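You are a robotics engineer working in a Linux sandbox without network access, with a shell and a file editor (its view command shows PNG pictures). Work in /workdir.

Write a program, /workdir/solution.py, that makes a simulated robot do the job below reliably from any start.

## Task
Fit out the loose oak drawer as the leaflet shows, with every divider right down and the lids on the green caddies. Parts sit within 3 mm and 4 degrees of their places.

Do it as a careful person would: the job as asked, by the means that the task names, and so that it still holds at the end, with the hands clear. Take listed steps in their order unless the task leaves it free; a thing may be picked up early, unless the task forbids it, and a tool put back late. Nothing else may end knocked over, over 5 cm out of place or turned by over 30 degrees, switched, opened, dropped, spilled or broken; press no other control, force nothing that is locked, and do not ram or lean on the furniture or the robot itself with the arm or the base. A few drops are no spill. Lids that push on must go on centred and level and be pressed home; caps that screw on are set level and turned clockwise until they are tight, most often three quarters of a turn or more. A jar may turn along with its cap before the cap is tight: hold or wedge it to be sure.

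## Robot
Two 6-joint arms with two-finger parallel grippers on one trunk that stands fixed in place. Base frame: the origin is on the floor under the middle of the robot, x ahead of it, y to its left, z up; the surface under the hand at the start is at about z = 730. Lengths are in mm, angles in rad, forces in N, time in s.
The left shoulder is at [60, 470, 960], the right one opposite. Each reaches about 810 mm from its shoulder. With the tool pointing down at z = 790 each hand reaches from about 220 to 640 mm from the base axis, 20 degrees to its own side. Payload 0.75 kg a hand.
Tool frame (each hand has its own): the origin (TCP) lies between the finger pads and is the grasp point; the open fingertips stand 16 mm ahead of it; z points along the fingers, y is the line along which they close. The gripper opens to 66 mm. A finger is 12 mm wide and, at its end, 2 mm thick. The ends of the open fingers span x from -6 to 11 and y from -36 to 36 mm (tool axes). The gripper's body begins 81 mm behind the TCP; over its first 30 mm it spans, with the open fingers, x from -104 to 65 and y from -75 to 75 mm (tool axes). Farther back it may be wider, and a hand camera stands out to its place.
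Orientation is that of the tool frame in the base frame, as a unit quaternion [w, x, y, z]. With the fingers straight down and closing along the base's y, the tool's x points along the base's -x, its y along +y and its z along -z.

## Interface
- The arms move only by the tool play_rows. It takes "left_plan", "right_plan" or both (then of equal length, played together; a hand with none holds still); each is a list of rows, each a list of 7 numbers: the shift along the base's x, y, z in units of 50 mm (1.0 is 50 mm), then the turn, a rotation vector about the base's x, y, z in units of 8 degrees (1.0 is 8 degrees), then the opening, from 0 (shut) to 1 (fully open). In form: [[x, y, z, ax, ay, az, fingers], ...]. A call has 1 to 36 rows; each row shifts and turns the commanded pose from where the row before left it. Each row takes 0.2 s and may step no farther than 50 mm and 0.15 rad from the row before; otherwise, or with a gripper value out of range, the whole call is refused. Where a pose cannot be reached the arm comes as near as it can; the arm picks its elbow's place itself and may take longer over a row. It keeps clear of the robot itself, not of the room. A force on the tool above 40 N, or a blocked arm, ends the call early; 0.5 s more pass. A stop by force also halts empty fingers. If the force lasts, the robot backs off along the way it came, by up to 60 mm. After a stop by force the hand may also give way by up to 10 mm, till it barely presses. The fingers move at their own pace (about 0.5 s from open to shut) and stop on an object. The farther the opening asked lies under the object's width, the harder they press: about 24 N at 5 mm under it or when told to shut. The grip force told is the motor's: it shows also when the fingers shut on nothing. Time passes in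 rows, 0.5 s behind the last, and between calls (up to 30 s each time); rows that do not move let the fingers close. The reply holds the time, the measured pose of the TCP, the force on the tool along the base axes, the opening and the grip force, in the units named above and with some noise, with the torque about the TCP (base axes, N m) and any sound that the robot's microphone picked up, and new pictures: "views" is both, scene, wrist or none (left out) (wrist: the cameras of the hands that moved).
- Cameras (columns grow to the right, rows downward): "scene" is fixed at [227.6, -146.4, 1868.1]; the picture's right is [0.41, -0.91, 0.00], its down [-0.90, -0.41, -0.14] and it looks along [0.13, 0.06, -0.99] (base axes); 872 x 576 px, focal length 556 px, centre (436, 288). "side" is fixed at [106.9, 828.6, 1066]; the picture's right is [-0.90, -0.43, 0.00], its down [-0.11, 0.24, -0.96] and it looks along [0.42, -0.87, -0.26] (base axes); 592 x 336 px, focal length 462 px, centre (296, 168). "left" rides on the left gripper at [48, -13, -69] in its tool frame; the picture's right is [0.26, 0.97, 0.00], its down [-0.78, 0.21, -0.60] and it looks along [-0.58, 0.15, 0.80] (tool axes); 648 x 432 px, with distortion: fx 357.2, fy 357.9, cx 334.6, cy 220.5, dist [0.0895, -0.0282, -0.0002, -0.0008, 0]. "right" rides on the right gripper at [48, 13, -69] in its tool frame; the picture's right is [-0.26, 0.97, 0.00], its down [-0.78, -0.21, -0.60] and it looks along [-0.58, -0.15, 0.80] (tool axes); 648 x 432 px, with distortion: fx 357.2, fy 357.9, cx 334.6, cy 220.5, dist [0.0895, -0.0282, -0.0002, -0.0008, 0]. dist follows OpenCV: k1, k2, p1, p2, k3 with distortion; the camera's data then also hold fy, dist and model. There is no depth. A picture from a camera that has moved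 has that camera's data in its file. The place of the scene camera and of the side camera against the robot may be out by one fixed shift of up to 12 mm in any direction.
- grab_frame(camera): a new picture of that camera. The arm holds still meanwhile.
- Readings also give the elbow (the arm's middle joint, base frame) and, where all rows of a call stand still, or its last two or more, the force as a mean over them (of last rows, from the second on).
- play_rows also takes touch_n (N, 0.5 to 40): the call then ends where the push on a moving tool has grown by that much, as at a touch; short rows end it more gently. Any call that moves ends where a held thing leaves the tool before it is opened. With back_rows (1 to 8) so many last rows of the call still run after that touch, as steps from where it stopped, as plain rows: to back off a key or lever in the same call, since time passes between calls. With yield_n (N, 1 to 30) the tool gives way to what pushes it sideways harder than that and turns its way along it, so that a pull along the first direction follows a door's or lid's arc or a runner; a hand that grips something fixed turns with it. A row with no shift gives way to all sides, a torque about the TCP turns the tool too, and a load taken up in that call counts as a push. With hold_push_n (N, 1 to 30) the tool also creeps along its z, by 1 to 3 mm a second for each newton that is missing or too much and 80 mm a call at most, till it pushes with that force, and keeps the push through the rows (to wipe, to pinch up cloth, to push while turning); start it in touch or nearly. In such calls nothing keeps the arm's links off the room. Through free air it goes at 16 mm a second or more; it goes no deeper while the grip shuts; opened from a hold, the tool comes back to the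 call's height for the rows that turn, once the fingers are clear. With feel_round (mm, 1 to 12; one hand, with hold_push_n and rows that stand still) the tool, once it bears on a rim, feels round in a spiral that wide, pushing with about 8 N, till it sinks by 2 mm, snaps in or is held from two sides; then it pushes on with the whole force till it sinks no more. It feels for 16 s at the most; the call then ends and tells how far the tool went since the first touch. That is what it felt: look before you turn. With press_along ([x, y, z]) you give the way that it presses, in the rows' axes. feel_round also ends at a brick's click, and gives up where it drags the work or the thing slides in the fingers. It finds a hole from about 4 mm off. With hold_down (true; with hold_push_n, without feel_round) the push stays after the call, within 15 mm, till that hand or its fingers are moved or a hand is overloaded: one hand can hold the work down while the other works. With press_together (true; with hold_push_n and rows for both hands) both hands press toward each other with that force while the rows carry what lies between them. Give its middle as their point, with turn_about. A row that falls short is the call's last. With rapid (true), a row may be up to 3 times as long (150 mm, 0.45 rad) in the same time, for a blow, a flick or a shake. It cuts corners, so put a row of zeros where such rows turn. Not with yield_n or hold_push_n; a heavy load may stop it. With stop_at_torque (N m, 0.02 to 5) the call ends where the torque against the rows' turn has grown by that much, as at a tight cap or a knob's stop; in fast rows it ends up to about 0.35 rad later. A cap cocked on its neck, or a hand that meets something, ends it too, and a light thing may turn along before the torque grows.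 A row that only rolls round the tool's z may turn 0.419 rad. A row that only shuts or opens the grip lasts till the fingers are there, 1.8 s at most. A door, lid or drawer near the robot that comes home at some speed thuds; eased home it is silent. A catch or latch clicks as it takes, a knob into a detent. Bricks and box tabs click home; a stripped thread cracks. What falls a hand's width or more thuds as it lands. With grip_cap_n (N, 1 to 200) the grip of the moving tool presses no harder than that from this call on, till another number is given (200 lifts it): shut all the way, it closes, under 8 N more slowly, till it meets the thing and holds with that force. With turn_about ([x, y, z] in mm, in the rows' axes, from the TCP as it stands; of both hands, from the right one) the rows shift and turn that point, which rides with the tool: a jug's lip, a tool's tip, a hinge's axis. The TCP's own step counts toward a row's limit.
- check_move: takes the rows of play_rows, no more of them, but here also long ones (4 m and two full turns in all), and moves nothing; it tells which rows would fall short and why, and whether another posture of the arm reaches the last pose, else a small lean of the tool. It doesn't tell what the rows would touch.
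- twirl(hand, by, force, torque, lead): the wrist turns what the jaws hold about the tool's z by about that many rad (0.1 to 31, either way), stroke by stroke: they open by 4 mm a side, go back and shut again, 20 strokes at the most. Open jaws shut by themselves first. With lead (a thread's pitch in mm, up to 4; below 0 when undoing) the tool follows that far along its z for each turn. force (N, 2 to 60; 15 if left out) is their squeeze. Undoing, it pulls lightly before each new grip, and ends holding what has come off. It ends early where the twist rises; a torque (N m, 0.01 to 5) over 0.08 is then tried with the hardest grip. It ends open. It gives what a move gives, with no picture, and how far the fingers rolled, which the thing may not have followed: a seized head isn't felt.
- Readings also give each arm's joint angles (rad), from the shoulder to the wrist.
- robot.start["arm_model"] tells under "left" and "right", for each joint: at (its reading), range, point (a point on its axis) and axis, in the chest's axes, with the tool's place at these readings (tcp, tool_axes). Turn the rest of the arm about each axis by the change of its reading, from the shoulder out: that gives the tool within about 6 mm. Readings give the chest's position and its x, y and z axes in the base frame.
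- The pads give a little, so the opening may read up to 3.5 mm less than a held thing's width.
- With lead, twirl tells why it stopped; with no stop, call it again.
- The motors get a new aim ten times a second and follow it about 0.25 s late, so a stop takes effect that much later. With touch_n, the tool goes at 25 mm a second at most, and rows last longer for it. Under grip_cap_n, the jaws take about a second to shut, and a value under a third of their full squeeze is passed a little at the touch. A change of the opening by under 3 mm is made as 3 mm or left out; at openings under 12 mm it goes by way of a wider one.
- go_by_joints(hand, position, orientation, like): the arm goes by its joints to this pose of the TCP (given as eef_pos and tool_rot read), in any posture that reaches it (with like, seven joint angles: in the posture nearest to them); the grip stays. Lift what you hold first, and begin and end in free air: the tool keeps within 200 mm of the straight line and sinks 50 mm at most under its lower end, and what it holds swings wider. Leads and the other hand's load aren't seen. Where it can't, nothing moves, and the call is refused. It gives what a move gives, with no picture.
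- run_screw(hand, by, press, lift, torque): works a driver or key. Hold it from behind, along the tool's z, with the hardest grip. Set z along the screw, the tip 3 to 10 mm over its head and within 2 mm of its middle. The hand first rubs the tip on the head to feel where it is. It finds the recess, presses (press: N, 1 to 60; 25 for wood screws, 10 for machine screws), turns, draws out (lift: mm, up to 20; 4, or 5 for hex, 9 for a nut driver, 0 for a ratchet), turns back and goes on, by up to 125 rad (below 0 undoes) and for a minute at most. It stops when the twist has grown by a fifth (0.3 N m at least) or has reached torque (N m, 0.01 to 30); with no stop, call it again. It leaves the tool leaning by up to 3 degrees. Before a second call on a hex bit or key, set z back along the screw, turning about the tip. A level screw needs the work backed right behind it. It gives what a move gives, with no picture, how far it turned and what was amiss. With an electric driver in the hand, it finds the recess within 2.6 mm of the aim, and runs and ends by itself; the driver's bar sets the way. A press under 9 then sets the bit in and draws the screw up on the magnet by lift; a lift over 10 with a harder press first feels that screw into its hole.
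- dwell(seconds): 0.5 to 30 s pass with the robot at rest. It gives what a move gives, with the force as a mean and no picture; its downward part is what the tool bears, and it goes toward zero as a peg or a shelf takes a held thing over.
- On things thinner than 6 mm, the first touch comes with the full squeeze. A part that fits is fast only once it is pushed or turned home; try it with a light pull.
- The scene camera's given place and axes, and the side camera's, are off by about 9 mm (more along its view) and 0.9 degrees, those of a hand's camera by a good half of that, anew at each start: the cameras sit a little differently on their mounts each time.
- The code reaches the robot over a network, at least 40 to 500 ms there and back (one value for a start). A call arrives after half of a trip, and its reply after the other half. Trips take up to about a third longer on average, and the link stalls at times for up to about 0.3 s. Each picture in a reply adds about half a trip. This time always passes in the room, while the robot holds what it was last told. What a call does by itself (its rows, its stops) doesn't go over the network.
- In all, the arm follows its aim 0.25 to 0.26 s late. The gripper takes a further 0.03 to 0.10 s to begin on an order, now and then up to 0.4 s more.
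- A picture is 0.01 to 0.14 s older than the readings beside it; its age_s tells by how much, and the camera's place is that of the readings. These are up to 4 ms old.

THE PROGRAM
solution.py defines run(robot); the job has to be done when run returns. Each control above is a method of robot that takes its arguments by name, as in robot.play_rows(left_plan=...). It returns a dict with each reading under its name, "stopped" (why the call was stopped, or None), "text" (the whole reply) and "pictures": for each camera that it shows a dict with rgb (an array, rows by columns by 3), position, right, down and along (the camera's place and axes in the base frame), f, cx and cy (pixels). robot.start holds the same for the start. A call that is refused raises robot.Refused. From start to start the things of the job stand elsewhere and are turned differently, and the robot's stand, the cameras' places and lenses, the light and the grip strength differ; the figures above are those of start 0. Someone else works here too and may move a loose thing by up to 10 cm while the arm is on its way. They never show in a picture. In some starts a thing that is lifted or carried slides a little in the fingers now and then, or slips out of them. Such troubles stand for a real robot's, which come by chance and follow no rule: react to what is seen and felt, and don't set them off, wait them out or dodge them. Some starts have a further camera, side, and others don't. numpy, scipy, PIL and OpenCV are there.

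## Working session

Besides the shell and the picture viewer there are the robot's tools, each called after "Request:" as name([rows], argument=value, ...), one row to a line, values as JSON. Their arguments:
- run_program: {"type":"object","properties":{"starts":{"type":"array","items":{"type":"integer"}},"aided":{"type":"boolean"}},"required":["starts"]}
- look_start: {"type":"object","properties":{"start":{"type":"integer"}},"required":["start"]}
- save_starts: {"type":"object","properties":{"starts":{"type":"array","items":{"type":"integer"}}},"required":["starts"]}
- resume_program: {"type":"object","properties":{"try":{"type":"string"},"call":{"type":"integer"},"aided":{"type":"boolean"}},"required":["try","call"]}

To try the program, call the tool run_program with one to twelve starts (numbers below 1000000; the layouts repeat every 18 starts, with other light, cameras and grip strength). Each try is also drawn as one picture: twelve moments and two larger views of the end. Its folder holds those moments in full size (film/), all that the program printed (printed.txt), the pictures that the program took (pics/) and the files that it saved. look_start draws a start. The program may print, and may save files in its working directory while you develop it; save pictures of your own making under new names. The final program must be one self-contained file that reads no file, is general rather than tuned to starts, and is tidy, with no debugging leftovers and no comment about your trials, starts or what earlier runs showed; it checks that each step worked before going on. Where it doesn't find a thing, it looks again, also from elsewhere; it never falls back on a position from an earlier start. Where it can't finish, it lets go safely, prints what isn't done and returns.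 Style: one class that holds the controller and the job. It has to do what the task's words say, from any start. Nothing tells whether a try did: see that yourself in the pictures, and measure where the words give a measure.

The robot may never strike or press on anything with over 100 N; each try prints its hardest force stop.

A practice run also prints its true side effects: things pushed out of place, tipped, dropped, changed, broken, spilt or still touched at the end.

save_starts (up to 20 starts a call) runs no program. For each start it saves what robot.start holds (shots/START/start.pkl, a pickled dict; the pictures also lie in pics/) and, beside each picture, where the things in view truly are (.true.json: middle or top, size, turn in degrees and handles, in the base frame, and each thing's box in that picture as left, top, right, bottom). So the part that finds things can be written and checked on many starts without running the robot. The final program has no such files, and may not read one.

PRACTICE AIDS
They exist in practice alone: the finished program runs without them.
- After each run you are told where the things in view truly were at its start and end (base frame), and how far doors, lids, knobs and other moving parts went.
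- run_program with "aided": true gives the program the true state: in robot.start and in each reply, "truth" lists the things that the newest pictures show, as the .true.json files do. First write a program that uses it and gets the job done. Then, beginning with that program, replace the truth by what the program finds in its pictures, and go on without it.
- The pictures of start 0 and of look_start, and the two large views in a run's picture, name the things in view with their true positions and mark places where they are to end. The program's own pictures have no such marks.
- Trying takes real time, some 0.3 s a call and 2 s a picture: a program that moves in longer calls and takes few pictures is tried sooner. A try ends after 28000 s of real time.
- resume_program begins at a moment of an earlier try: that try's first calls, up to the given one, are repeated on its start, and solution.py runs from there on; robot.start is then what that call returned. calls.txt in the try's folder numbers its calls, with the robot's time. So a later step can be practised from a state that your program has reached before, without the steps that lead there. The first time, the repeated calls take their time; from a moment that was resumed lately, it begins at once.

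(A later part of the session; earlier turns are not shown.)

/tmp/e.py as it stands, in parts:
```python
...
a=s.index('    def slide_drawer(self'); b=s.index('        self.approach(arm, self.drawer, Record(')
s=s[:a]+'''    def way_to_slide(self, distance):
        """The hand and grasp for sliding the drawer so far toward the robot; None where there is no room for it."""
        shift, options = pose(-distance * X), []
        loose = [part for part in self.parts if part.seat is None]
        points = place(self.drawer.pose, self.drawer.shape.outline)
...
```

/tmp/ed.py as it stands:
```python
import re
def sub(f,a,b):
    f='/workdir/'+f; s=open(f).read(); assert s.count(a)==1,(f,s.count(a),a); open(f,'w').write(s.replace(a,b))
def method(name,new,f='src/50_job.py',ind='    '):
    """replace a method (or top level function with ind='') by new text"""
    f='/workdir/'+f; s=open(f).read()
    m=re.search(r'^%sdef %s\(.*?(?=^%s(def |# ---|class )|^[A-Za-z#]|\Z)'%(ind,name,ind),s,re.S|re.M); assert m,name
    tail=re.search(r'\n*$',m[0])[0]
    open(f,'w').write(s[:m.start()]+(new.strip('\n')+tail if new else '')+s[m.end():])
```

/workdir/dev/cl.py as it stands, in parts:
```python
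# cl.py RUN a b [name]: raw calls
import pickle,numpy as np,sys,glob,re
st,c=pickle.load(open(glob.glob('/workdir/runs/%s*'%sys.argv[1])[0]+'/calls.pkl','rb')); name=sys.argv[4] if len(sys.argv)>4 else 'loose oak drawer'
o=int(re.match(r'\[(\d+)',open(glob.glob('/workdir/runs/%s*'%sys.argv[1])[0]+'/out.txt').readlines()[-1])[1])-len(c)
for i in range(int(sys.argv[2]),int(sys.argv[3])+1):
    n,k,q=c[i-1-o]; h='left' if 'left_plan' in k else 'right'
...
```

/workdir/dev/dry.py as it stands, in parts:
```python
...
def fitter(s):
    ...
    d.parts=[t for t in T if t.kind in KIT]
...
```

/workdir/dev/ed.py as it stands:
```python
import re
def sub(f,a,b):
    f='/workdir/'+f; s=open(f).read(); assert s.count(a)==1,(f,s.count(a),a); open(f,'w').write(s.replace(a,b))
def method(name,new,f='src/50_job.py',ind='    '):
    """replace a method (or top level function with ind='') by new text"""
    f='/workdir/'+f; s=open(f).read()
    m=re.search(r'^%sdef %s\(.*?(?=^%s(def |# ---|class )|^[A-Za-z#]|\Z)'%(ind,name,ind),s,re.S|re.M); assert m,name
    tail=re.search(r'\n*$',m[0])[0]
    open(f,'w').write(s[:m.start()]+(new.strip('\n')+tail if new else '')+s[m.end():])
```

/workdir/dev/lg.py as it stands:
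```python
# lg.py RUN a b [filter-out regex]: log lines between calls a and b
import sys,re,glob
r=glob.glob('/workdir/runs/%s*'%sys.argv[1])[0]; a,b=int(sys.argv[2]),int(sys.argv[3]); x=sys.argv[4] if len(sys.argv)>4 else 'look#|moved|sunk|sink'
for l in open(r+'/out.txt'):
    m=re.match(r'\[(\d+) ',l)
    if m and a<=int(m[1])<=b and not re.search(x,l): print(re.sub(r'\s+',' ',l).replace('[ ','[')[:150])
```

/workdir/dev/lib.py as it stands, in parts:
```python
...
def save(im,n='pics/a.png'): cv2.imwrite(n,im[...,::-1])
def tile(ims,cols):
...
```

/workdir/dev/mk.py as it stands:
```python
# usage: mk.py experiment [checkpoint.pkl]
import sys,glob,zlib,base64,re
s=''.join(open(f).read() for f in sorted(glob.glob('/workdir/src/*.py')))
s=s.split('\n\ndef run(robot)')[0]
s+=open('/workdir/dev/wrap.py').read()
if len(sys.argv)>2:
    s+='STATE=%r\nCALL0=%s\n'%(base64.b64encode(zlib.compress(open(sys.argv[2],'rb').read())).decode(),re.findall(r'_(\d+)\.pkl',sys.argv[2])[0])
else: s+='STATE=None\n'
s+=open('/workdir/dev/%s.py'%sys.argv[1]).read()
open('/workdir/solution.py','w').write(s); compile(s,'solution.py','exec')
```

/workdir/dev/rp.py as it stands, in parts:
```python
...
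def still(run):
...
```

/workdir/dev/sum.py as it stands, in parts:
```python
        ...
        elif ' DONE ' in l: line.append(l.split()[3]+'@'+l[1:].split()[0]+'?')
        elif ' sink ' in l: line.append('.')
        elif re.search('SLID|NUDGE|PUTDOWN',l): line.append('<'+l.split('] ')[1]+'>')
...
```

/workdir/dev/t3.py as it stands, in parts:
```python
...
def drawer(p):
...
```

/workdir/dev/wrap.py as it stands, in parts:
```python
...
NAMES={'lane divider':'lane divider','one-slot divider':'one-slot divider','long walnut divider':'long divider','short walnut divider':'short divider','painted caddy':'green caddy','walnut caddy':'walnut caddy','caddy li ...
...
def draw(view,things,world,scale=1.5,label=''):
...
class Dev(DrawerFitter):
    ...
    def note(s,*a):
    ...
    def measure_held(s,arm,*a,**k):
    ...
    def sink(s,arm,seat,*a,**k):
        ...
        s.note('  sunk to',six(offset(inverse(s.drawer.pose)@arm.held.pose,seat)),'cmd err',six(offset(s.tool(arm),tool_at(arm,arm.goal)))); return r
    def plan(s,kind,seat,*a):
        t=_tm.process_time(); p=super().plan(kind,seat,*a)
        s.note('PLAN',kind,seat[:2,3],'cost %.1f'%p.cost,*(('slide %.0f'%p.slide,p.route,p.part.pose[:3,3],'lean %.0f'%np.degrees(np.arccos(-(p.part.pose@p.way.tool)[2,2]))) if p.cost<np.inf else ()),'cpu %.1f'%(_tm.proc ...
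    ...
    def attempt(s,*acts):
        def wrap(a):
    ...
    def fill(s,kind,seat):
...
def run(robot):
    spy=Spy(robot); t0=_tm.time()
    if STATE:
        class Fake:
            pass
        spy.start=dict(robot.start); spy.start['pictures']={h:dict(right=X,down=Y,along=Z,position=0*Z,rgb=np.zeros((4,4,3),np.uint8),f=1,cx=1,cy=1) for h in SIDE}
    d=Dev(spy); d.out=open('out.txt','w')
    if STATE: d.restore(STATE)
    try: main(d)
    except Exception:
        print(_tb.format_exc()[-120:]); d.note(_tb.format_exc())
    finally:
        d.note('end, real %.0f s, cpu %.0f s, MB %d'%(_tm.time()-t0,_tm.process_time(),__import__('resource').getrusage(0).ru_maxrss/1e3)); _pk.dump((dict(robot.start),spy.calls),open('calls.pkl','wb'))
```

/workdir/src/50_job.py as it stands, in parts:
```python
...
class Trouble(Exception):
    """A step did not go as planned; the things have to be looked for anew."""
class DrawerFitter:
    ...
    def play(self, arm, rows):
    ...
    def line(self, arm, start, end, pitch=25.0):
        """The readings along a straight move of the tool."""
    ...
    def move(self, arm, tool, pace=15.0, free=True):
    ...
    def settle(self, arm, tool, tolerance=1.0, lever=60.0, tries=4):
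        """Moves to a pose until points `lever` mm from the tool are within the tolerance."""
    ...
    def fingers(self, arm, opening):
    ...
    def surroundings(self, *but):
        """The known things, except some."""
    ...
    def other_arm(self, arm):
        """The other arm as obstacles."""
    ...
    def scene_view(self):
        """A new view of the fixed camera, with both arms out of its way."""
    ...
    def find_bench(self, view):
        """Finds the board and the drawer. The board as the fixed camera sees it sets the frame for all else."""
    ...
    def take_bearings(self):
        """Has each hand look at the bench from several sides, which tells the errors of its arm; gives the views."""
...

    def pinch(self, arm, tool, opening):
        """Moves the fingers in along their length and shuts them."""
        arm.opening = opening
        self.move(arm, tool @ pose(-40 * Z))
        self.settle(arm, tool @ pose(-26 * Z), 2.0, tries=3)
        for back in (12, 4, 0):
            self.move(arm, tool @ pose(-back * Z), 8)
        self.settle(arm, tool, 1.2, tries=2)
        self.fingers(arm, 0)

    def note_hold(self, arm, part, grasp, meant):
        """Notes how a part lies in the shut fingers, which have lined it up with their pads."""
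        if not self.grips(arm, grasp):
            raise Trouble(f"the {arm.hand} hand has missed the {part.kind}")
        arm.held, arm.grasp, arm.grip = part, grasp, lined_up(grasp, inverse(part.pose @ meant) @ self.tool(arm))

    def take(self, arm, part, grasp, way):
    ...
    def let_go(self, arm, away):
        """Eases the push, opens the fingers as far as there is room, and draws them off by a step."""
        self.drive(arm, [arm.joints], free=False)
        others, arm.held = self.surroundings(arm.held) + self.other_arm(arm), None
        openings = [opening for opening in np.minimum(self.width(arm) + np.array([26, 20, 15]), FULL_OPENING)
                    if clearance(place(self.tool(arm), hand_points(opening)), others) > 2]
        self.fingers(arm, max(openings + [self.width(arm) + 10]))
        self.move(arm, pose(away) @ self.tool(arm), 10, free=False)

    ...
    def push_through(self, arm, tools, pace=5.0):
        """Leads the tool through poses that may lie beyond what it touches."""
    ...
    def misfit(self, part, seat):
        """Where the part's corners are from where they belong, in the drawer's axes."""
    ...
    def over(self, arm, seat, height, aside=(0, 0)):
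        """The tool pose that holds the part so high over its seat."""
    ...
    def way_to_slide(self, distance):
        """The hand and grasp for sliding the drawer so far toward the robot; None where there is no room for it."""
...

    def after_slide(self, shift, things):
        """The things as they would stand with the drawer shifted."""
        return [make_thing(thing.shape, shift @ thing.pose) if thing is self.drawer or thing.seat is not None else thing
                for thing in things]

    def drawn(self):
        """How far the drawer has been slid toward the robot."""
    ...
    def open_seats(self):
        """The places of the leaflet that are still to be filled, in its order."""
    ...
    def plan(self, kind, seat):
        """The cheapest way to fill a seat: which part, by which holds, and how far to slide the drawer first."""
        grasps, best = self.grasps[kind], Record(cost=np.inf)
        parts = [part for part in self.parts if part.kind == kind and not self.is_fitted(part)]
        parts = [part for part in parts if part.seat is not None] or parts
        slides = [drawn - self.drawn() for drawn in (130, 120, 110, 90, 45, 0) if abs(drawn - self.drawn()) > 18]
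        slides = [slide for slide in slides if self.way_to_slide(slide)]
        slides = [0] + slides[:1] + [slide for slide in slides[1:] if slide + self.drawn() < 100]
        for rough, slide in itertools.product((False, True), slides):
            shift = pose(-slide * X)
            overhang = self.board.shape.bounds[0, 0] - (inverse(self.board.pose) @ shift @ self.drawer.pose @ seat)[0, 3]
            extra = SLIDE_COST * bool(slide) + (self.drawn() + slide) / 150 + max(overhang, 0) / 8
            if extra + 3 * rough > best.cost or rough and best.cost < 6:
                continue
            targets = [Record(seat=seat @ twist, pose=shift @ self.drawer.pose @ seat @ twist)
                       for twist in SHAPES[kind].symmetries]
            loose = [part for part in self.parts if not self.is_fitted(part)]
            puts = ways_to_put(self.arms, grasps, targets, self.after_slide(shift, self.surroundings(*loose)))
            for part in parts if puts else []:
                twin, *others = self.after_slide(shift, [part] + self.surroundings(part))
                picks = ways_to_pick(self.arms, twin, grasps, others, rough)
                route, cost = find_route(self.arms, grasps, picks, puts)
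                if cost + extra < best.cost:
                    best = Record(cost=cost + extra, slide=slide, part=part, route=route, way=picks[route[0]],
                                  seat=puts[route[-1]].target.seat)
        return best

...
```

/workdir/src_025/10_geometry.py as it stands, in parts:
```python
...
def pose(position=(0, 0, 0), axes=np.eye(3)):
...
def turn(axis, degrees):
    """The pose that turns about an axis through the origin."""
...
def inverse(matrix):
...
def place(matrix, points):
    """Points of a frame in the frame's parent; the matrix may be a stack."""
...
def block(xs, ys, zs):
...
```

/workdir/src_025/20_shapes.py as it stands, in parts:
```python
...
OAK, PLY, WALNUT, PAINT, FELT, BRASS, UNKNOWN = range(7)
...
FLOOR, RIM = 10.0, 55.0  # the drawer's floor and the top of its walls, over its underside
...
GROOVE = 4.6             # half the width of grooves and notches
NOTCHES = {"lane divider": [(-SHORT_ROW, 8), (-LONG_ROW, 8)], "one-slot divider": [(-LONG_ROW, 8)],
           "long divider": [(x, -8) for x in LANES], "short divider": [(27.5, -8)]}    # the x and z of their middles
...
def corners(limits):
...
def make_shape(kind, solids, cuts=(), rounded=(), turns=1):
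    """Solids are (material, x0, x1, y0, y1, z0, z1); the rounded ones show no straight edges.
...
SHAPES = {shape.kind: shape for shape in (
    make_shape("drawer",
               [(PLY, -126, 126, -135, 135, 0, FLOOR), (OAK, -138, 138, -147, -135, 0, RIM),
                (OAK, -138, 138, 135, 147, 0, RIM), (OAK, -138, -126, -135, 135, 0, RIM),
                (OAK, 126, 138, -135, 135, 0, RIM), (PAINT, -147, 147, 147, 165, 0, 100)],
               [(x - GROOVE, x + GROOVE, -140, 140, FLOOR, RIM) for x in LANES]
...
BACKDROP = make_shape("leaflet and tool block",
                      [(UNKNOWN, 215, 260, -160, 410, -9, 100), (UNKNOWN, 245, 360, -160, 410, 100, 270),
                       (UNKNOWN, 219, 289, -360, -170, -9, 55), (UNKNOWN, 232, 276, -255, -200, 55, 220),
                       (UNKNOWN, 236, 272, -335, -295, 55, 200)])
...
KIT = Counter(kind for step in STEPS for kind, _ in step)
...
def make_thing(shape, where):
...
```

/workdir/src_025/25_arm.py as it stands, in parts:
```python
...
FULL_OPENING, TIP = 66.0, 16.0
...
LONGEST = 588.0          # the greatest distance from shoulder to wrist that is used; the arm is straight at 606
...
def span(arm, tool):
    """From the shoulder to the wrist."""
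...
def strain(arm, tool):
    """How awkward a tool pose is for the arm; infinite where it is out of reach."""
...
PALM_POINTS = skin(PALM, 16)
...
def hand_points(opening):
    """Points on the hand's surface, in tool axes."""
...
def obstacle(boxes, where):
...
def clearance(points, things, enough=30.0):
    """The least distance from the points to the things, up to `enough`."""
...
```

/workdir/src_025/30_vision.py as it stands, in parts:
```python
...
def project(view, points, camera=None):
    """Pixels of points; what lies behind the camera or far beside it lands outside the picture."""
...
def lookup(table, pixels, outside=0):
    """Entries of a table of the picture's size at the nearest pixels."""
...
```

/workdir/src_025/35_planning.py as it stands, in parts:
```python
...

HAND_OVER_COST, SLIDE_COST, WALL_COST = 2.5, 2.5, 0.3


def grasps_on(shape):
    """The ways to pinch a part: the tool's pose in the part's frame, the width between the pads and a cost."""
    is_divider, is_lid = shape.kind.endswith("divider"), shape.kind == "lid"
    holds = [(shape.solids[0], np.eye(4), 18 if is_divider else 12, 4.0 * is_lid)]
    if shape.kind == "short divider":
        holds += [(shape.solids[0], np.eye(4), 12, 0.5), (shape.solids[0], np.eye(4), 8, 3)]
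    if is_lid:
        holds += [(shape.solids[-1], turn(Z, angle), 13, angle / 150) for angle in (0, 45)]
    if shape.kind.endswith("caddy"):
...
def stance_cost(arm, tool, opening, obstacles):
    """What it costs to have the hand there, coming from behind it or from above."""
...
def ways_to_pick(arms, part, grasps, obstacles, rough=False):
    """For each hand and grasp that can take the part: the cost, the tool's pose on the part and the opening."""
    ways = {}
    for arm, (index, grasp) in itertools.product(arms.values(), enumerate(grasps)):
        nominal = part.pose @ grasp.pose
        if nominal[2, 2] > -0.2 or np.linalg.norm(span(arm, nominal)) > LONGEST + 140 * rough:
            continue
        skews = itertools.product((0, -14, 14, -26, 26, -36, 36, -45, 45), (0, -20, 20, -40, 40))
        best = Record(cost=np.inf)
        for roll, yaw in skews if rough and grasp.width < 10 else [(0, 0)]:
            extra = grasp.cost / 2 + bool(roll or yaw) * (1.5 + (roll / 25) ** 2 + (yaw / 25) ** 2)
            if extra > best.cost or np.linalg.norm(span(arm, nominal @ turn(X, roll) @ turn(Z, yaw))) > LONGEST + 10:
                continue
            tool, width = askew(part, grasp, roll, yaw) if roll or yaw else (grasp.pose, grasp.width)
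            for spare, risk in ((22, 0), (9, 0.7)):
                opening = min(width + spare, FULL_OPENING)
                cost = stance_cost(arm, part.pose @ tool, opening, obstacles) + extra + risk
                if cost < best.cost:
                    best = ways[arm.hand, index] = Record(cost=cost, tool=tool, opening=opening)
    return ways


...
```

```bash
cd /workdir; python3 - <<'E'
exec(open('dev/ed.py').read())
method('grasps_on','''
def holds_on(shape):
    """The boxes by which a part can be pinched, each with the axis across the pads, a way for the fingers to come
    in, how deep they reach, a cost, and how much wider than the box they may open."""
    def holds(box, across, ways, depth, cost=0.0, twist=0, spare=FULL_OPENING):
        return [Record(box=box, across=across, inward=way, depth=depth, cost=cost, twist=turn(Z, twist), spare=spare)
                for way in ways if way @ across == 0]

    body, any_way = shape.solids[0], (X, -X, Y, -Y, Z, -Z)
    if shape.kind == "lid":
        found = [holds(body, Y, any_way, 12, 4, twist) for twist in (0, 90)]
        found += [holds(shape.solids[-1], Y, [-Z], 13, twist % 90 / 150, twist) for twist in (0, 45, 90, 135)]
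    elif shape.kind.endswith("caddy"):
        found = [holds(body, Y, any_way, 12, 0, twist) for twist in (0, 90)]
        found += [holds(corners((-27, 27, 22, 27, -29, 29)), Y, [-Z], 18, 0.3, twist) for twist in (0, 90, 180, 270)]
    else:
        found = [holds(body, Y, any_way, 18), holds(body, Z, (Y, -Y), 6.5, 1.5)]
        if shape.kind == "short divider":
            found += [holds(body, Y, any_way, 12, 0.5), holds(body, Y, any_way, 8, 3)]
        middles, (z, *_) = zip(*NOTCHES[shape.kind])
        ends = np.sort([*body[:, 0], *np.add(middles, GROOVE), *np.subtract(middles, GROOVE)]).reshape(-1, 2)
        found += [holds(corners((*tooth, -4, 4, z - 8, z + 8)), X, (Y, -Y), depth, cost, spare=7)    # by a notch
                  for tooth in ends if np.ptp(tooth) < 56 for depth, cost in ((6.5, 4), (4, 6))]
    return sum(found, [])


def grasps_on(shape):
    """The ways to pinch a part: the tool's pose in the part's frame, the width between the pads and a cost."""
    grasps, itself, is_divider = [], [obstacle(shape.boxes, np.eye(4))], shape.kind in NOTCHES
    for hold in holds_on(shape):
        along = np.cross(hold.across, hold.inward)
        width, height, length = np.ptp(hold.box, axis=0) @ np.abs([hold.across, hold.inward, along]).T
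        depth, room = min(hold.depth, height + 3), int(length / 2 - 14)
        shifts = np.linspace(-room, room, 5 + 2 * (room // 55)) if length > 60 else (-2, 0, 2) if hold.spare < 9 else [0]
        for shift, lean, side in itertools.product(shifts, (0, -12, 12, -24, 24, -34, 34, -45, 45), (-1, 1)):
            sine, cosine = np.sin(np.radians(lean)), np.cos(np.radians(lean))
            approach = hold.inward * cosine + along * sine
            pad = hold.box.mean(0) + along * shift + hold.inward * (depth - height / 2 - 4 * cosine - 5 * abs(sine))
            axes = np.c_[np.cross(side * hold.across, approach), side * hold.across, approach]
            tool = hold.twist @ pose(pad - (TIP - 4) * approach - 2 * axes[:, 0], axes)
            patch = pad + block((-6, 0, 6), (-1, 1), [0]) @ [along, hold.across * (width / 2 - 1), hold.inward]
            on_wood = ((patch[:, None] >= shape.boxes[:, 0]) & (patch[:, None] <= shape.boxes[:, 1])).all(2).any(1)
            if (on_wood.all() or not is_divider or hold.spare < 9) and clearance(place(tool, PALM_POINTS), itself) > 7 and (
                    clearance(place(tool, hand_points(width + 2)), itself) > 0.5 or hold.box is not shape.solids[0]
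                    and shape.kind == "lid" and width < 20):
                cost = hold.cost + (shift / 90) ** 2 + (lean / 40) ** 2
                grasps.append(Record(pose=tool, width=width, depth=depth, cost=cost, spare=hold.spare,
                                     plain=lean in (0, -34, 34) and cost < 3.2 and depth > 11.5 + is_divider))
    return grasps
''',f='src/35_planning.py',ind='')
sub('src/35_planning.py','HAND_OVER_COST, SLIDE_COST, WALL_COST = 2.5, 2.5, 0.3','HAND_OVER_COST, SLIDE_COST = 2.5, 2.5')
sub('src/35_planning.py','opening = min(width + spare, FULL_OPENING)','opening = min(width + min(spare, grasp.spare), FULL_OPENING)')
sub('src/35_planning.py','skews if rough and grasp.width < 10 else','skews if rough and grasp.width == 8 else')
E
python3 - <<'E'
import os; os.chdir('/workdir')
exec(open('dev/lib.py').read())
import collections,time
for k in KIT:
    t=time.time(); G=grasps_on(SHAPES[k]); c=collections.Counter((round(g.width),float(round(g.depth,1))) for g in G); print(k,len(G),'%.1fs'%(time.time()-t),dict(c))
E
sed -n '/^def ways_to_pick/,/return ways/p' src/35_planning.py | grep -n rough
```

```text
one-slot divider 596 0.3s {(8, 18.0): 316, (32, 6.5): 280}
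lane divider 551 0.3s {(8, 18.0): 301, (32, 6.5): 250}
long divider 734 0.5s {(8, 18.0): 270, (32, 6.5): 188, (56, 6.5): 120, (56, 4.0): 156}
short divider 840 0.4s {(8, 18.0): 180, (32, 6.5): 144, (8, 12.0): 180, (8, 8.0): 198, (5, 6.5): 60, (5, 4.0): 78}
green caddy 176 0.1s {(54, 12.0): 144, (5, 18.0): 32}
walnut caddy 176 0.1s {(54, 12.0): 144, (5, 18.0): 32}
lid 216 0.1s {(54, 12.0): 72, (54, 8.0): 72, (15, 13.0): 72}
1:def ways_to_pick(arms, part, grasps, obstacles, rough=False):
6:        if nominal[2, 2] > -0.2 or np.linalg.norm(span(arm, nominal)) > LONGEST + 140 * rough:
10:        for roll, yaw in skews if rough and grasp.width == 8 else [(0, 0)]:
```

```bash
cd /workdir; python3 - <<'E'
exec(open('dev/ed.py').read())
sub('src/35_planning.py','''            if (on_wood.all() or not is_divider or hold.spare < 9) and clearance(place(tool, PALM_POINTS), itself) > 7 and (
                    clearance(place(tool, hand_points(width + 2)), itself) > 0.5 or hold.box is not shape.solids[0]
                    and shape.kind == "lid" and width < 20):
''','''            fingers_clear = is_knob or clearance(place(tool, hand_points(width + 2)), itself) > 0.5
            if (on_wood.all() or not is_divider or by_notch) and fingers_clear and (
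                    clearance(place(tool, PALM_POINTS), itself) > 7):
''')
sub('src/35_planning.py','''        shifts = np.linspace(-room, room, 5 + 2 * (room // 55)) if length > 60 else (-2, 0, 2) if hold.spare < 9 else [0]
''','''        by_notch, is_knob = hold.spare < FULL_OPENING, shape.kind == "lid" and width < 20
        shifts = np.linspace(-room, room, 5 + 2 * (room // 55)) if length > 60 else (-2, 0, 2) if by_notch else [0]
''')
E
cat > dev/t46.py <<'E'
exec(open('dev/dry.py').read().split("if __name__")[0])
d=fitter(13)
for p in d.parts:
    if p.kind=='long divider': p.pose=p.pose@turn(X,180)
for kind in ('long divider','short divider'):
    p=[p for p in d.parts if p.kind==kind and p.tilt>50][0]; G=d.grasps[kind]
    W=ways_to_pick(d.arms,p,G,d.surroundings(p),False)
    print(kind,len(W),[(h,G[i].width,G[i].depth,round(w.cost,1),round(np.degrees(np.arccos(-(p.pose@w.tool)[2,2]))),round(clearance(place(p.pose@w.tool,hand_points(w.opening)),d.surroundings(p)),1)) for (h,i),w in sorted(W.items(),key=lambda x:x[1].cost)[:5]])
    if not W:
        for g in G:
            t=p.pose@g.pose
            if g.spare<9 and t[2,2]<-.6: print(g.depth,g.pose[:3,3].round(1),round(np.degrees(np.arccos(-t[2,2]))),'%.1f'%strain(d.arms['right'],t),[round(clearance(place(t,hand_points(g.width+7)),[o]),1) for o in d.surroundings(p)[1:4]])
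E
timeout 300 python3 dev/t46.py | sed 's/np.float64//g' | head -50
```

```text
long divider 89 [('left', (55.8), 6.5, (2.6), 0, (1.5)), ('left', (55.8), 6.5, (2.6), 0, (1.5)), ('left', (55.8), 6.5, (2.6), 0, (1.5)), ('left', (55.8), 6.5, (2.6), 0, (1.5)), ('left', (55.8), 6.5, (2.6), 0, (1.5))]
short divider 0 []
6.5 [ 34.8  13.5 -10. ] 34 0.1 [(1.7), (5.3), (0.0)]
6.5 [34.8 13.5 -6. ] 34 0.1 [(1.7), (0.9), (0.0)]
6.5 [ 34.8  13.8 -12.5] 46 1.0 [(0.3), (15.4), (0.0)]
6.5 [34.8 14.6 -8.5] 46 1.0 [(2.2), (15.4), (0.0)]
6.5 [34.8 14.6 -7.5] 22 1.0 [(3.0), (0.0), (0.1)]
6.5 [34.8 13.8 -3.5] 22 0.9 [(3.0), (0.0), (0.2)]
6.5 [ 34.8  13.5 -12. ] 34 0.1 [(0.5), (6.9), (0.0)]
6.5 [34.8 13.5 -8. ] 34 0.1 [(0.5), (2.5), (0.0)]
6.5 [ 34.8  13.8 -14.5] 46 1.0 [(0.0), (16.6), (0.0)]
6.5 [ 34.8  14.6 -10.5] 46 1.0 [(1.1), (16.6), (0.0)]
6.5 [34.8 14.6 -9.5] 22 0.9 [(1.9), (0.0), (0.0)]
6.5 [34.8 13.8 -5.5] 22 0.8 [(1.9), (0.0), (0.0)]
6.5 [34.8 15.  -6.9] 10 inf [(3.2), (0.0), (0.0)]
6.5 [34.8 13.3 -3.3] 10 inf [(3.2), (0.0), (0.0)]
6.5 [34.8 14.7 -4.9] 0 inf [(4.4), (0.0), (0.0)]
6.5 [34.8 12.4 -1.6] 0 inf [(4.4), (0.0), (0.0)]
4 [34.8 17.2 -0.9] 0 inf [(8.7), (0.0), (2.6)]
4 [ 34.8  16.  -10. ] 34 0.1 [(3.7), (6.7), (0.0)]
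4 [34.8 16.  -6. ] 34 0.1 [(3.7), (2.3), (0.0)]
4 [ 34.8  16.3 -12.5] 46 1.0 [(2.4), (16.4), (0.0)]
4 [34.8 17.1 -8.5] 46 1.0 [(4.3), (16.4), (0.0)]
4 [34.8 17.1 -7.5] 22 0.9 [(5.1), (0.0), (0.3)]
4 [34.8 16.3 -3.5] 22 0.8 [(5.1), (0.0), (0.5)]
4 [34.8 17.5 -4.9] 10 inf [(6.4), (0.0), (1.1)]
4 [34.8 15.8 -1.3] 10 inf [(6.4), (0.0), (1.1)]
4 [34.8 17.2 -2.9] 0 inf [(7.6), (0.0), (0.9)]
4 [34.8 14.9  0.4] 0 inf [(7.6), (0.0), (0.9)]
4 [ 34.8  16.  -12. ] 34 0.1 [(2.6), (8.3), (0.0)]
4 [34.8 16.  -8. ] 34 0.1 [(2.6), (3.9), (0.0)]
4 [ 34.8  16.3 -14.5] 46 1.0 [(1.3), (17.8), (0.0)]
4 [ 34.8  17.1 -10.5] 46 1.0 [(3.1), (17.8), (0.0)]
4 [34.8 17.1 -9.5] 22 0.9 [(3.9), (0.0), (0.0)]
4 [34.8 16.3 -5.5] 22 0.8 [(3.9), (0.0), (0.0)]
4 [34.8 17.5 -6.9] 10 inf [(5.3), (0.0), (0.0)]
4 [34.8 15.8 -3.3] 10 inf [(5.3), (0.0), (0.0)]
4 [34.8 17.2 -4.9] 0 inf [(6.5), (0.0), (0.0)]
4 [34.8 14.9 -1.6] 0 inf [(6.5), (0.0), (0.0)]
4 [34.8 16.3 -2.9] 11 inf [(5.8), (0.0), (0.0)]
4 [34.8 13.4 -0.1] 11 inf [(5.8), (0.0), (0.0)]
```

```bash
cd /workdir; python3 - <<'E'
exec(open('dev/ed.py').read())
sub('src/35_planning.py','''            for spare, risk in ((22, 0), (9, 0.7)):
                opening = min(width + min(spare, grasp.spare), FULL_OPENING)
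                cost = stance_cost(arm, part.pose @ tool, opening, obstacles) + extra + risk
''','''            tested = part.pose @ tool @ pose(-2 * Z * (grasp.depth < 5))    # a shallow grasp may find its own depth
            for spare, risk in ((22, 0), (9, 0.7)):
                opening = min(width + min(spare, grasp.spare), FULL_OPENING)
                cost = stance_cost(arm, tested, opening, obstacles) + extra + risk
''')
sub('src/50_job.py','''        others, arm.held = self.surroundings(arm.held) + self.other_arm(arm), None
        openings = [opening for opening in np.minimum(self.width(arm) + np.array([26, 20, 15]), FULL_OPENING)
                    if clearance(place(self.tool(arm), hand_points(opening)), others) > 2]
        self.fingers(arm, max(openings + [self.width(arm) + 10]))
''','''        others, room = self.surroundings(arm.held) + self.other_arm(arm), arm.grasp.spare if arm.held else FULL_OPENING
        spares = [spare for spare in (26, 20, 15) if clearance(
            place(self.tool(arm), hand_points(min(self.width(arm) + spare, FULL_OPENING))), others) > 2]
        arm.held = None
        self.fingers(arm, self.width(arm) + min(max(spares + [10]), room))
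''')
E
cat >> dev/t46.py <<'E'
for kind,seat in d.open_seats()[3:6]:
    t=time.time(); d2=[p for p in d.parts if p.kind==kind and p.tilt<50]; keep=d.parts; d.parts=[p for p in d.parts if not any(p is q for q in d2)]
    p=d.plan(kind,seat); d.parts=keep; print(kind,p.cost,getattr(p,'slide',0),getattr(p,'route',0),'%.0fs'%(time.time()-t))
E
timeout 300 python3 dev/t46.py | sed 's/np.float64//g' | head -12; cat /tmp/a.log /tmp/b.log; ls cases | grep rc_
```

```text
long divider 88 [('left', (55.8), 6.5, (2.6), 0, (1.5)), ('left', (55.8), 6.5, (2.6), 0, (1.5)), ('left', (55.8), 6.5, (2.6), 0, (1.5)), ('left', (55.8), 6.5, (2.6), 0, (1.5)), ('left', (55.8), 6.5, (2.6), 0, (1.5))]
short divider 0 []
6.5 [ 34.8  13.5 -10. ] 34 0.1 [(1.7), (5.3), (0.0)]
6.5 [34.8 13.5 -6. ] 34 0.1 [(1.7), (0.9), (0.0)]
6.5 [ 34.8  13.8 -12.5] 46 1.0 [(0.3), (15.4), (0.0)]
6.5 [34.8 14.6 -8.5] 46 1.0 [(2.2), (15.4), (0.0)]
6.5 [34.8 14.6 -7.5] 22 1.0 [(3.0), (0.0), (0.1)]
6.5 [34.8 13.8 -3.5] 22 0.9 [(3.0), (0.0), (0.2)]
6.5 [ 34.8  13.5 -12. ] 34 0.1 [(0.5), (6.9), (0.0)]
6.5 [34.8 13.5 -8. ] 34 0.1 [(0.5), (2.5), (0.0)]
6.5 [ 34.8  13.8 -14.5] 46 1.0 [(0.0), (16.6), (0.0)]
6.5 [ 34.8  14.6 -10.5] 46 1.0 [(1.1), (16.6), (0.0)]
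rc_026_start26.pkl
rc_026_start30.pkl
```

```bash
cd /workdir; ps aux | grep replay | head -5 | cut -c1-160; ls -la cases/rc_*; timeout 300 python3 dev/t46.py | sed 's/np.float64//g' | tail -3
```

```text
agent     7996  0.0  0.0   7696  3212 ?        S    06:55   0:00 timeout 900 python3 dev/replay.py 026_start30 dev/rc_hook.py
agent     8126  0.0  0.0   7696  3208 ?        S    06:59   0:00 timeout 400 python3 dev/replay.py 025_start22 dev/rc_hook.py
agent     8147  0.0  0.0   4320  2688 ?        S    06:59   0:00 grep replay
-rw-r--r-- 1 agent agent 6669516 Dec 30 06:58 cases/rc_026_start26.pkl
-rw-r--r-- 1 agent agent 6141372 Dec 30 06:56 cases/rc_026_start30.pkl
long divider 5.474056234785388 0 (('left', 481), ('right', 182)) 3s
short divider inf 0 0 1s
short divider inf 0 0 2s
```

```bash
cd /workdir; cat > /tmp/t.py <<'E'
import os; os.chdir('/workdir')
exec(open('dev/dry.py').read().split("if __name__")[0])
d=fitter(13); p=[p for p in d.parts if p.kind=='short divider' and p.tilt>50][0]; G=d.grasps[p.kind]; S=d.surroundings(p); a=d.arms['right']
print(p.pose[:3,3],d.board.pose[:3,3])
for g in G:
    t=p.pose@g.pose
    if g.spare<9 and t[2,2]<-.6 and strain(a,t)<9 and g.depth<5:
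        r=[]
        for b in (0,2,3,4):
            u=t@pose(-b*Z); r.append([float(round(clearance(place(u,hand_points(g.width+7)),[o]),1)) for o in S[2:4]])
        print(g.pose[:3,3].round(1),round(np.degrees(np.arccos(-t[2,2]))),np.round(t[:3,0],1),r,clearance(np.r_[place(t,PALM_POINTS),place(t@pose(-30*Z),hand_points(12))],S,15))
E
timeout 100 python3 /tmp/t.py
```

```text
[ 680. -303.  741.] [475. -90. 739.]
[ 34.8  16.  -10. ] 34 [ 0.8 -0.   0.6] [[6.7, 0.0], [8.1, 0.4], [8.9, 0.0], [9.8, 0.4]] 0.0
[34.8 16.  -6. ] 34 [-0.8  0.  -0.6] [[2.3, 0.0], [3.4, 0.6], [3.9, 0.0], [4.5, 0.5]] 0.0
[ 34.8  16.3 -12.5] 46 [ 0.7 -0.   0.7] [[16.4, 0.0], [17.6, 0.0], [18.2, 0.0], [18.8, 0.0]] 0.0
[34.8 17.1 -8.5] 46 [-0.7  0.  -0.7] [[16.4, 0.0], [17.6, 0.0], [18.2, 0.0], [18.8, 0.0]] 0.0
[34.8 17.1 -7.5] 22 [ 0.9 -0.   0.4] [[0.0, 0.3], [0.0, 0.9], [0.0, 1.9], [0.0, 2.0]] 0.0
[34.8 16.3 -3.5] 22 [-0.9  0.  -0.4] [[0.0, 0.5], [0.0, 1.0], [0.0, 2.0], [0.0, 2.0]] 0.0
[ 34.8  16.  -12. ] 34 [ 0.8 -0.   0.6] [[8.3, 0.0], [9.5, 0.0], [10.2, 0.0], [11.0, 0.0]] 0.0
[34.8 16.  -8. ] 34 [-0.8  0.  -0.6] [[3.9, 0.0], [5.0, 0.0], [5.6, 0.0], [6.1, 0.0]] 0.0
[ 34.8  16.3 -14.5] 46 [ 0.7 -0.   0.7] [[17.8, 0.0], [19.0, 0.0], [19.6, 0.0], [20.2, 0.0]] 0.0
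[ 34.8  17.1 -10.5] 46 [-0.7  0.  -0.7] [[17.8, 0.0], [19.0, 0.0], [19.6, 0.0], [20.2, 0.0]] 0.0
[34.8 17.1 -9.5] 22 [ 0.9 -0.   0.4] [[0.0, 0.0], [0.0, 0.0], [0.0, 0.7], [0.0, 0.3]] 0.0
[34.8 16.3 -5.5] 22 [-0.9  0.  -0.4] [[0.0, 0.0], [0.0, 0.0], [0.0, 0.7], [0.0, 0.3]] 0.0
```

```bash
cd /workdir; python3 - <<'E'
exec(open('dev/rp.py').read())
seen=set()
for s in (13,11,14):
  for c in ('scene','left','right'):
    try: T=json.load(open(f'shots/{s}/pics/000_{c}.true.json'))['things']
    except: continue
    for t in T:
        if t['name'] not in NAMES and (s,t['name']) not in seen: seen.add((s,t['name'])); print(s,{k:v for k,v in t.items() if k!='box'})
d=still('022_start31'); sc=d.scene_view(); d.find_bench(sc)
os.chdir('/tmp'); d.out=open('/tmp/o.txt','w')
V=d.take_bearings(); ims=[]
B=make_shape('b',[(OAK,*b.T.ravel()) for b in BACKDROP.solids[2:]]); b=make_thing(B,d.board.pose); c=place(d.board.pose,np.array([245,-240,70.]))
for v in V+[sc]:
    u=project(v,c[None])[0]
    if lookup(v.free,u[None])[0]:
        im=draw(v,[b],[b],2.0); r=int(2*140*v.focal[0]/np.linalg.norm(v.pose[:3,3]-c))
        ims.append(cv2.resize(cv2.getRectSubPix(im,(2*r,2*r),tuple(map(float,2*u))),(400,400),interpolation=cv2.INTER_AREA))
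save(tile(ims[:6],3),'/workdir/pics/a.png')
E
```

```text
13 {'name': 'electric cross screwdriver', 'centre': [729.0, -317.0, 889.0], 'size': [42.0, 42.0, 134.0], 'yaw': -90.0, 'tilt': 0, 'foot_top_z': [822.0, 956.0]}
14 {'name': 'electric cross screwdriver', 'centre': [729.0, -217.0, 889.0], 'size': [42.0, 42.0, 134.0], 'yaw': -90.0, 'tilt': 0, 'foot_top_z': [822.0, 956.0]}
14 {'name': 'way bar (green end pushed in: it drives in; red: o', 'centre': [724.0, -217.0, 838.0], 'moves': 'slides', 'axis': [-1.0, 0.0, -0.01], 'now': 5.0, 'shut_open': [-5.0, 5.0]}
```

View /workdir/pics/a.png

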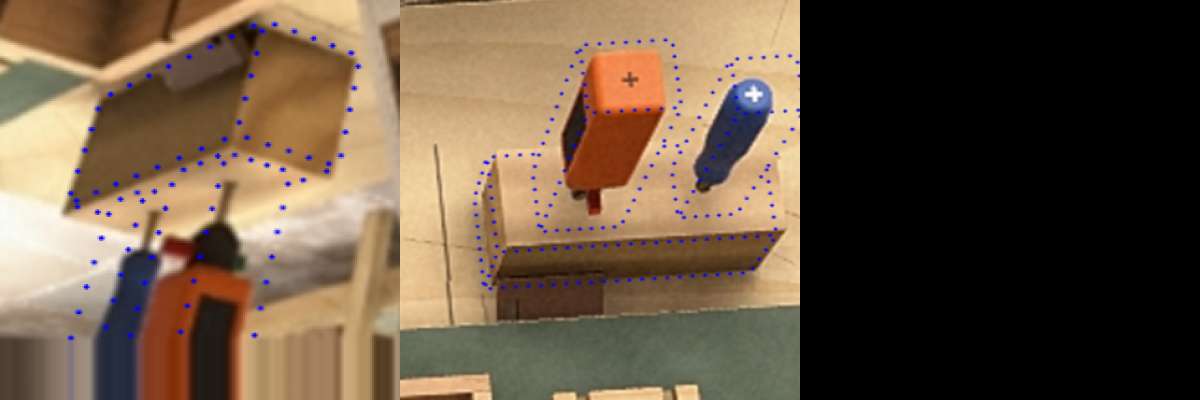

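```bash
cd /workdir; python3 - <<'E'
exec(open('dev/ed.py').read())
sub('src/35_planning.py','''        for shift, lean, side in itertools.product(shifts, (0, -12, 12, -24, 24, -34, 34, -45, 45), (-1, 1)):
''','''        leans = (0, -6, 6, -14, 14, -24, 24) if by_notch else (0, -12, 12, -24, 24, -34, 34, -45, 45)
        for shift, lean, side in itertools.product(shifts, leans, (-1, 1)):
''')
sub('src/35_planning.py','pose(-2 * Z * (grasp.depth < 5))','pose(-3 * Z * (grasp.depth < 5))')
s=open('/tmp/t.py').read().replace("clearance(np.r_[place(t,PALM_POINTS),place(t@pose(-30*Z),hand_points(12))],S,15)","[(k,round(c)) for k,o in enumerate(S) for c in [clearance(np.r_[place(t,PALM_POINTS),place(t@pose(-30*Z),hand_points(12))],[o],15)] if c<15]").replace('(0,2,3,4)','(0,3)')
open('/tmp/t.py','w').write(s)
E
timeout 100 python3 /tmp/t.py
```

```text
[ 680. -303.  741.] [475. -90. 739.]
[34.8 16.2 -9.2] 40 [ 0.8 -0.   0.6] [[14.9, 0.0], [16.4, 1.4]] [(3, 10), (4, 0)]
[34.8 16.6 -5.3] 40 [-0.8  0.  -0.6] [[14.9, 0.2], [16.4, 1.6]] [(3, 4), (4, 0)]
[ 34.8  16.  -10. ] 34 [ 0.8 -0.   0.6] [[6.7, 0.0], [8.9, 0.0]] [(2, 7), (4, 0)]
[34.8 16.  -6. ] 34 [-0.8  0.  -0.6] [[2.3, 0.0], [3.9, 0.0]] [(2, 2), (3, 13), (4, 0)]
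[ 34.8  16.2 -11.2] 40 [ 0.8 -0.   0.6] [[16.2, 0.0], [17.8, 0.0]] [(3, 8), (4, 0)]
[34.8 16.6 -7.3] 40 [-0.8  0.  -0.6] [[16.2, 0.0], [17.8, 0.0]] [(3, 3), (4, 0)]
[34.8 16.6 -8.7] 28 [ 0.9 -0.   0.5] [[0.0, 0.8], [2.0, 0.7]] [(2, 0), (4, 0)]
[34.8 16.2 -4.8] 28 [-0.9  0.  -0.5] [[0.0, 1.0], [0.0, 0.8]] [(2, 0), (4, 0)]
[ 34.8  16.3 -12.8] 48 [ 0.7 -0.   0.7] [[16.5, 0.0], [18.4, 0.0]] [(1, 0), (3, 0), (4, 0)]
[34.8 17.2 -9. ] 48 [-0.7  0.  -0.7] [[16.5, 0.0], [18.4, 0.0]] [(1, 13), (3, 1), (4, 0)]
[34.8 17.2 -7. ] 20 [ 0.9 -0.   0.3] [[0.0, 0.2], [0.0, 2.2]] [(2, 0), (4, 4)]
[34.8 16.3 -3.2] 20 [-0.9  0.  -0.3] [[0.0, 0.4], [0.0, 2.2]] [(2, 0), (4, 0)]
[ 34.8  16.  -12. ] 34 [ 0.8 -0.   0.6] [[8.3, 0.0], [10.2, 0.0]] [(2, 8), (4, 0)]
[34.8 16.  -8. ] 34 [-0.8  0.  -0.6] [[3.9, 0.0], [5.6, 0.0]] [(2, 4), (3, 12), (4, 0)]
[ 34.8  16.2 -13.2] 40 [ 0.8 -0.   0.6] [[17.5, 0.0], [19.2, 0.0]] [(3, 7), (4, 0)]
[34.8 16.6 -9.3] 40 [-0.8  0.  -0.6] [[17.5, 0.0], [19.2, 0.0]] [(3, 2), (4, 0)]
[ 34.8  16.6 -10.7] 28 [ 0.9 -0.   0.5] [[0.0, 0.0], [0.9, 0.0]] [(2, 0), (4, 0)]
[34.8 16.2 -6.8] 28 [-0.9  0.  -0.5] [[0.0, 0.0], [0.0, 0.0]] [(2, 0), (4, 0)]
[ 34.8  16.3 -14.8] 48 [ 0.7 -0.   0.7] [[17.9, 0.0], [19.8, 0.0]] [(1, 0), (3, 0), (4, 0)]
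[ 34.8  17.2 -11. ] 48 [-0.7  0.  -0.7] [[17.9, 0.0], [19.8, 0.0]] [(1, 11), (3, 1), (4, 0)]
[34.8 17.2 -9. ] 20 [ 0.9 -0.   0.3] [[0.0, 0.0], [0.0, 0.5]] [(2, 0), (4, 3)]
[34.8 16.3 -5.2] 20 [-0.9  0.  -0.3] [[0.0, 0.0], [0.0, 0.5]] [(2, 0), (4, 0)]
```

```bash
cd /workdir; cat >> dev/t46.py <<'E'
if p.cost<np.inf: g=d.grasps[kind][p.route[0][1]]; print(g.pose[:3,3],g.depth,np.degrees(np.arccos(-(p.part.pose@g.pose)[2,2])))
E
timeout 300 python3 dev/t46.py | sed 's/np.float64//g' | tail -4; ls cases/rc_*
```

```text
4 [34.8 15.8 -3.3] 10 inf [(5.3), (0.0), (0.0)]
long divider 5.474056234785388 0 (('left', 482), ('right', 182)) 3s
short divider inf 0 0 2s
short divider inf 0 0 3s
cases/rc_025_start22.pkl
cases/rc_026_start26.pkl
cases/rc_026_start30.pkl
```

```bash
cd /workdir; cat > /tmp/t2.py <<'E'
import os; os.chdir('/workdir')
exec(open('dev/dry.py').read().split("if __name__")[0])
d=fitter(13); p=[p for p in d.parts if p.kind=='short divider' and p.tilt>50][0]; G=d.grasps[p.kind]; a=d.arms['right']
print([(s,bool(d.way_to_slide(s))) for s in (130,90,45)])
for sl in (0,45,90):
  S=d.after_slide(pose(-sl*X),d.surroundings(p))
  for i,g in enumerate(G):
    t=p.pose@g.pose@pose(-3*Z)
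    if g.spare<9 and t[2,2]<-.6 and strain(a,t)<9 and g.depth<5 and clearance(place(t,hand_points(g.width+7)),S)>.5:
        print(sl,i,round(np.degrees(np.arccos(-t[2,2]))),round(clearance(place(t,hand_points(g.width+7)),S),1),[(k,round(c,1)) for k,o in enumerate(S) for c in [clearance(np.r_[place(t,PALM_POINTS),place(t@pose(-30*Z),hand_points(12))],[o],15)] if c<15],stance_cost(a,t,12.4,S))
E
timeout 100 python3 /tmp/t2.py | sed 's/np.float64//g'
```

```text
[(130, False), (90, False), (45, True)]
90 783 40 1.6 [(3, (6.5))] 1.7191523285177672
90 788 28 0.7 [(2, (2.0)), (4, (1.9))] inf
```

```bash
cd /workdir; cat > /tmp/t2.py <<'E'
import os; os.chdir('/workdir')
exec(open('dev/dry.py').read().split("if __name__")[0])
for L in (13,11,12,14):
  d=fitter(L)
  print(L,d.drawer.pose[:2,3],[(s,bool(d.way_to_slide(s))) for s in (130,110,100,90,80,70,60,45)],[(p.kind,p.pose[:2,3]) for p in d.parts if p.pose[0,3]<400 and abs(p.pose[1,3]-d.drawer.pose[1,3])<220])
E
timeout 100 python3 /tmp/t2.py | sed 's/np.float64//g'; python3 dev/lg.py 026_start29 357 400 'look#|moved|sunk|sink|est'; python3 dev/cl.py 026_start29 366 373
```

```text
13 [470.  -97.5] [(130, False), (110, False), (100, False), (90, False), (80, False), (70, True), (60, True), (45, True)] [('walnut caddy', array([ 389., -295.]))]
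11 [470.  -98.5] [(130, False), (110, False), (100, False), (90, False), (80, False), (70, True), (60, True), (45, True)] []
12 [470.  -98.5] [(130, False), (110, False), (100, False), (90, False), (80, False), (70, True), (60, True), (45, True)] [('green caddy', array([ 355., -315.]))]
14 [470.    1.5] [(130, False), (110, False), (100, False), (90, False), (80, False), (70, True), (60, True), (45, True)] []
[357 t864] PLAN short divider [92.5 30. ] cost 6.6 slide 50 (('right', 57),) [628.5 -479.3 754.7] lean 19 cpu 10.4 
[373 t907] SLID 50 drawn 46 yaw -5.4 
[373 t907] PLAN short divider [92.5 30. ] cost 4.4 slide 44 (('right', 55),) [585.9 -325.1 758.7] lean 0 cpu 3.4 
[391 t947] SLID 44 drawn 91 yaw -2.6 
[391 t947] PLAN short divider [92.5 30. ] cost 2.2 slide 0 (('right', 55),) [585.9 -325.1 758.7] lean 0 cpu 1.2 
366 r 2 t894 [341.6, -69.1, 794.6] w 11.9 F [0 1 9]  [0 0 0]
367 r 9 t897 [296.4, -72.4, 794.7] w 11.9 F [14  9 -3]  [-55   6  15]
368 r 1 t898 [289.9, -72.8, 794.6] w 11.9 F [16  9 -3]  [-9  0  0]
369 r 2 t898 [289.8, -73.0, 794.6] w 11.9 F [ 5  5 -7]  [11 -4  0]
370 r 2 t900 [288.8, -72.6, 794.8] w 33.8 F [ 4  6 -3]  [0 0 0]
371 r 7 t902 [286.9, -70.6, 862.8] w 33.8 F [ 1  0 -5]  [ 0  2 75]
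372 r 18 t906 [271.9, -40.6, 1051.6] w 65.9 F [ 0  0 -5]  [-20  21 187]
373 r 1 t907 [271.8, -40.6, 1052.0] w 65.9 F [ 0  0 -4]  ([425.0, -59.0, 789.0], 176.0, 0) [0 0 0]
```

```bash
cd /workdir; python3 - <<'E'
exec(open('dev/ed.py').read())
sub('src/50_job.py','''        slides = [drawn - self.drawn() for drawn in (130, 120, 110, 90, 45, 0) if abs(drawn - self.drawn()) > 18]
        slides = [slide for slide in slides if self.way_to_slide(slide)]
        slides = [0] + slides[:1] + [slide for slide in slides[1:] if slide + self.drawn() < 100]
        for rough, slide in itertools.product((False, True), slides):
''','''        for rough, slide in itertools.product((False, True), self.slides()):
''')
sub('src/50_job.py','''    def after_slide(self''','''    def slides(self):
        """The slides that are worth a thought: none, one as far toward the robot as there is room, and some less."""
        slides = np.arange(130, 50, -10) - self.drawn()
        farthest = next((slide for slide in slides if self.way_to_slide(slide)), 0)
        others = [slide for slide in np.array([90, 45, 0]) - self.drawn() if slide < farthest - 18 and self.way_to_slide(slide)]
        return [0] + [slide for slide in [farthest] + others if abs(slide) > 18]

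    def after_slide(self''')
E
timeout 300 python3 dev/t46.py | sed 's/np.float64//g' | tail -4; ls cases/rc_*
```

```text
long divider 5.474056234785388 0 (('left', 482), ('right', 182)) 5s
short divider 12.983801774009004 70.0 (('right', 783), ('left', 0), ('right', 95)) 3s
short divider 11.995966685374528 70.0 (('right', 783), ('left', 144)) 4s
[34.8  16.64 -5.27] 4 40.00000000000001
cases/rc_025_start22.pkl
cases/rc_026_start26.pkl
cases/rc_026_start30.pkl
```

```bash
cd /workdir; python3 - <<'E'
exec(open('dev/ed.py').read())
method('pinch','''
    def pinch(self, arm, tool, opening):
        """Moves the fingers in along their length and shuts them."""
        arm.opening = opening
        self.move(arm, tool @ pose(-40 * Z))
        self.settle(arm, tool @ pose(-26 * Z), 2.0, tries=3)
        friction = arm.sag.copy(), arm.play.copy()
        for back in (12, 4, 0):
            self.move(arm, tool @ pose(-back * Z), 8)
            if (inverse(tool) @ self.tool(arm))[2, 3] < -back - 7.5:
                arm.sag, arm.play = friction
                self.move(arm, tool @ pose(-62 * Z), free=False)
                raise Trouble(f"the {arm.hand} fingers have met something")
        self.settle(arm, tool, 1.2, tries=2)
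        self.fingers(arm, 0)
''')
method('lower','''
    def coax(self, arm, seat):
        """Works in a long divider of which one end has caught on the rim. Its other end is pushed to the back of its
        groove, which puts the length right, and serves as the pivot for sweeping the caught end over its groove."""
        length = np.ptp(arm.held.shape.bounds[:, 0])
        ends = self.misfit(arm.held, seat)[:, 2].reshape(2, 4).mean(1)
        way, tools = np.sign(ends[1] - ends[0]), []
        for drop, aside in enumerate((0, 0, 2.5, -2.5, 4.5, -4.5, 0), 1):
            high = ends.max() - drop
            tilt = turn(Y, -way * np.degrees((high - ends.min()) / length))
            tools.append(self.drawer.pose @ seat @ pose([-6 * way, aside, (high + ends.min()) / 2]) @ tilt
                         @ inverse(arm.grip))
        self.push_through(arm, tools, 3)
        self.measure_held(arm, 2.5)

    def check_reach(self, arm, seat):
        """Makes sure that the hand can still bring its part to the seat, as the part now lies in it."""
        tool = self.over(arm, seat, 0)
        if np.linalg.norm(span(arm, tool)) > LONGEST + 6 or not clearance(place(tool, PALM_POINTS), [self.drawer]):
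            raise Trouble(f"the {arm.held.kind} has turned too far in the {arm.hand} hand")

    def lower(self, arm, seat, level, home):
        """Works the held part down from a height over its seat; tells whether it has come within `home` of it."""
        part, blocked, radius = arm.held, True, 2.0
        lever = part.shape.bounds[1, 0]
        while radius < 4:
            self.check_reach(arm, seat)
            if blocked:
                self.move(arm, self.over(arm, seat, level + 5), free=False)
                self.settle(arm, self.over(arm, seat, level + 5), 2.0, lever, 1)
                self.measure_held(arm)
                self.check_reach(arm, seat)
                self.settle(arm, self.over(arm, seat, level + 1), 1.0, lever, 3)
            goal = level - 14 if level > 14 else -3
            self.sink(arm, seat, level, goal, radius if goal > 0 or blocked else 0)
            self.measure_held(arm, 2.5)
            heights = self.misfit(part, seat)[:, 2]
            if lever > 100 and heights.max() > RIM - FLOOR - 3 > heights.min() + 4:
                self.coax(arm, seat)
                heights = self.misfit(part, seat)[:, 2]
            if goal < 0 and heights.max() < home:
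                return True
            blocked = heights.max() > max(goal, 0) + 7 or goal < 0
            level, radius = (heights.max() + 4, radius + 0.55) if blocked else (min(goal, heights.mean()), radius)
        return False
''')
s=open('dev/wrap.py').read()
s=s.replace("    def plan(s,kind,seat,*a):","""    def coax(s,arm,seat):
        s.note('  COAX',s.misfit(arm.held,seat)[[0,4],2]); super().coax(arm,seat); s.note('  coaxed',s.misfit(arm.held,seat)[[0,4],2])
    def learn_lag(s,arm,course,travelled):
        s.lags.append((s.robot.n,arm.hand,course,travelled,arm.aim-arm.joints,arm.joints)); super().learn_lag(arm,course,travelled)
    lags=[]
    def plan(s,kind,seat,*a):""").replace("open('calls.pkl','wb'))","open('calls.pkl','wb')); _pk.dump(d.lags,open('lags.pkl','wb'))")
open('dev/wrap.py','w').write(s)
s=open('dev/sum.py').read().replace("        elif ' sink ' in l","        elif ' COAX ' in l: line.append('c.')\n        elif ' sink ' in l"); open('dev/sum.py','w').write(s)
E
cat > dev/x10.py <<'E'
def main(d):
    for _ in range(N):
        if not d.attempt(lambda: d.fill(*d.open_seats()[0])): break
N=2
E
ls runs/026_start29/cp_s[23]*; python3 dev/mk.py x10 runs/026_start29/cp_s2_85.pkl
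```

```text
runs/026_start29/cp_s2_85.pkl
runs/026_start29/cp_s3_209.pkl
runs/026_start29/cp_s3_266.pkl
```

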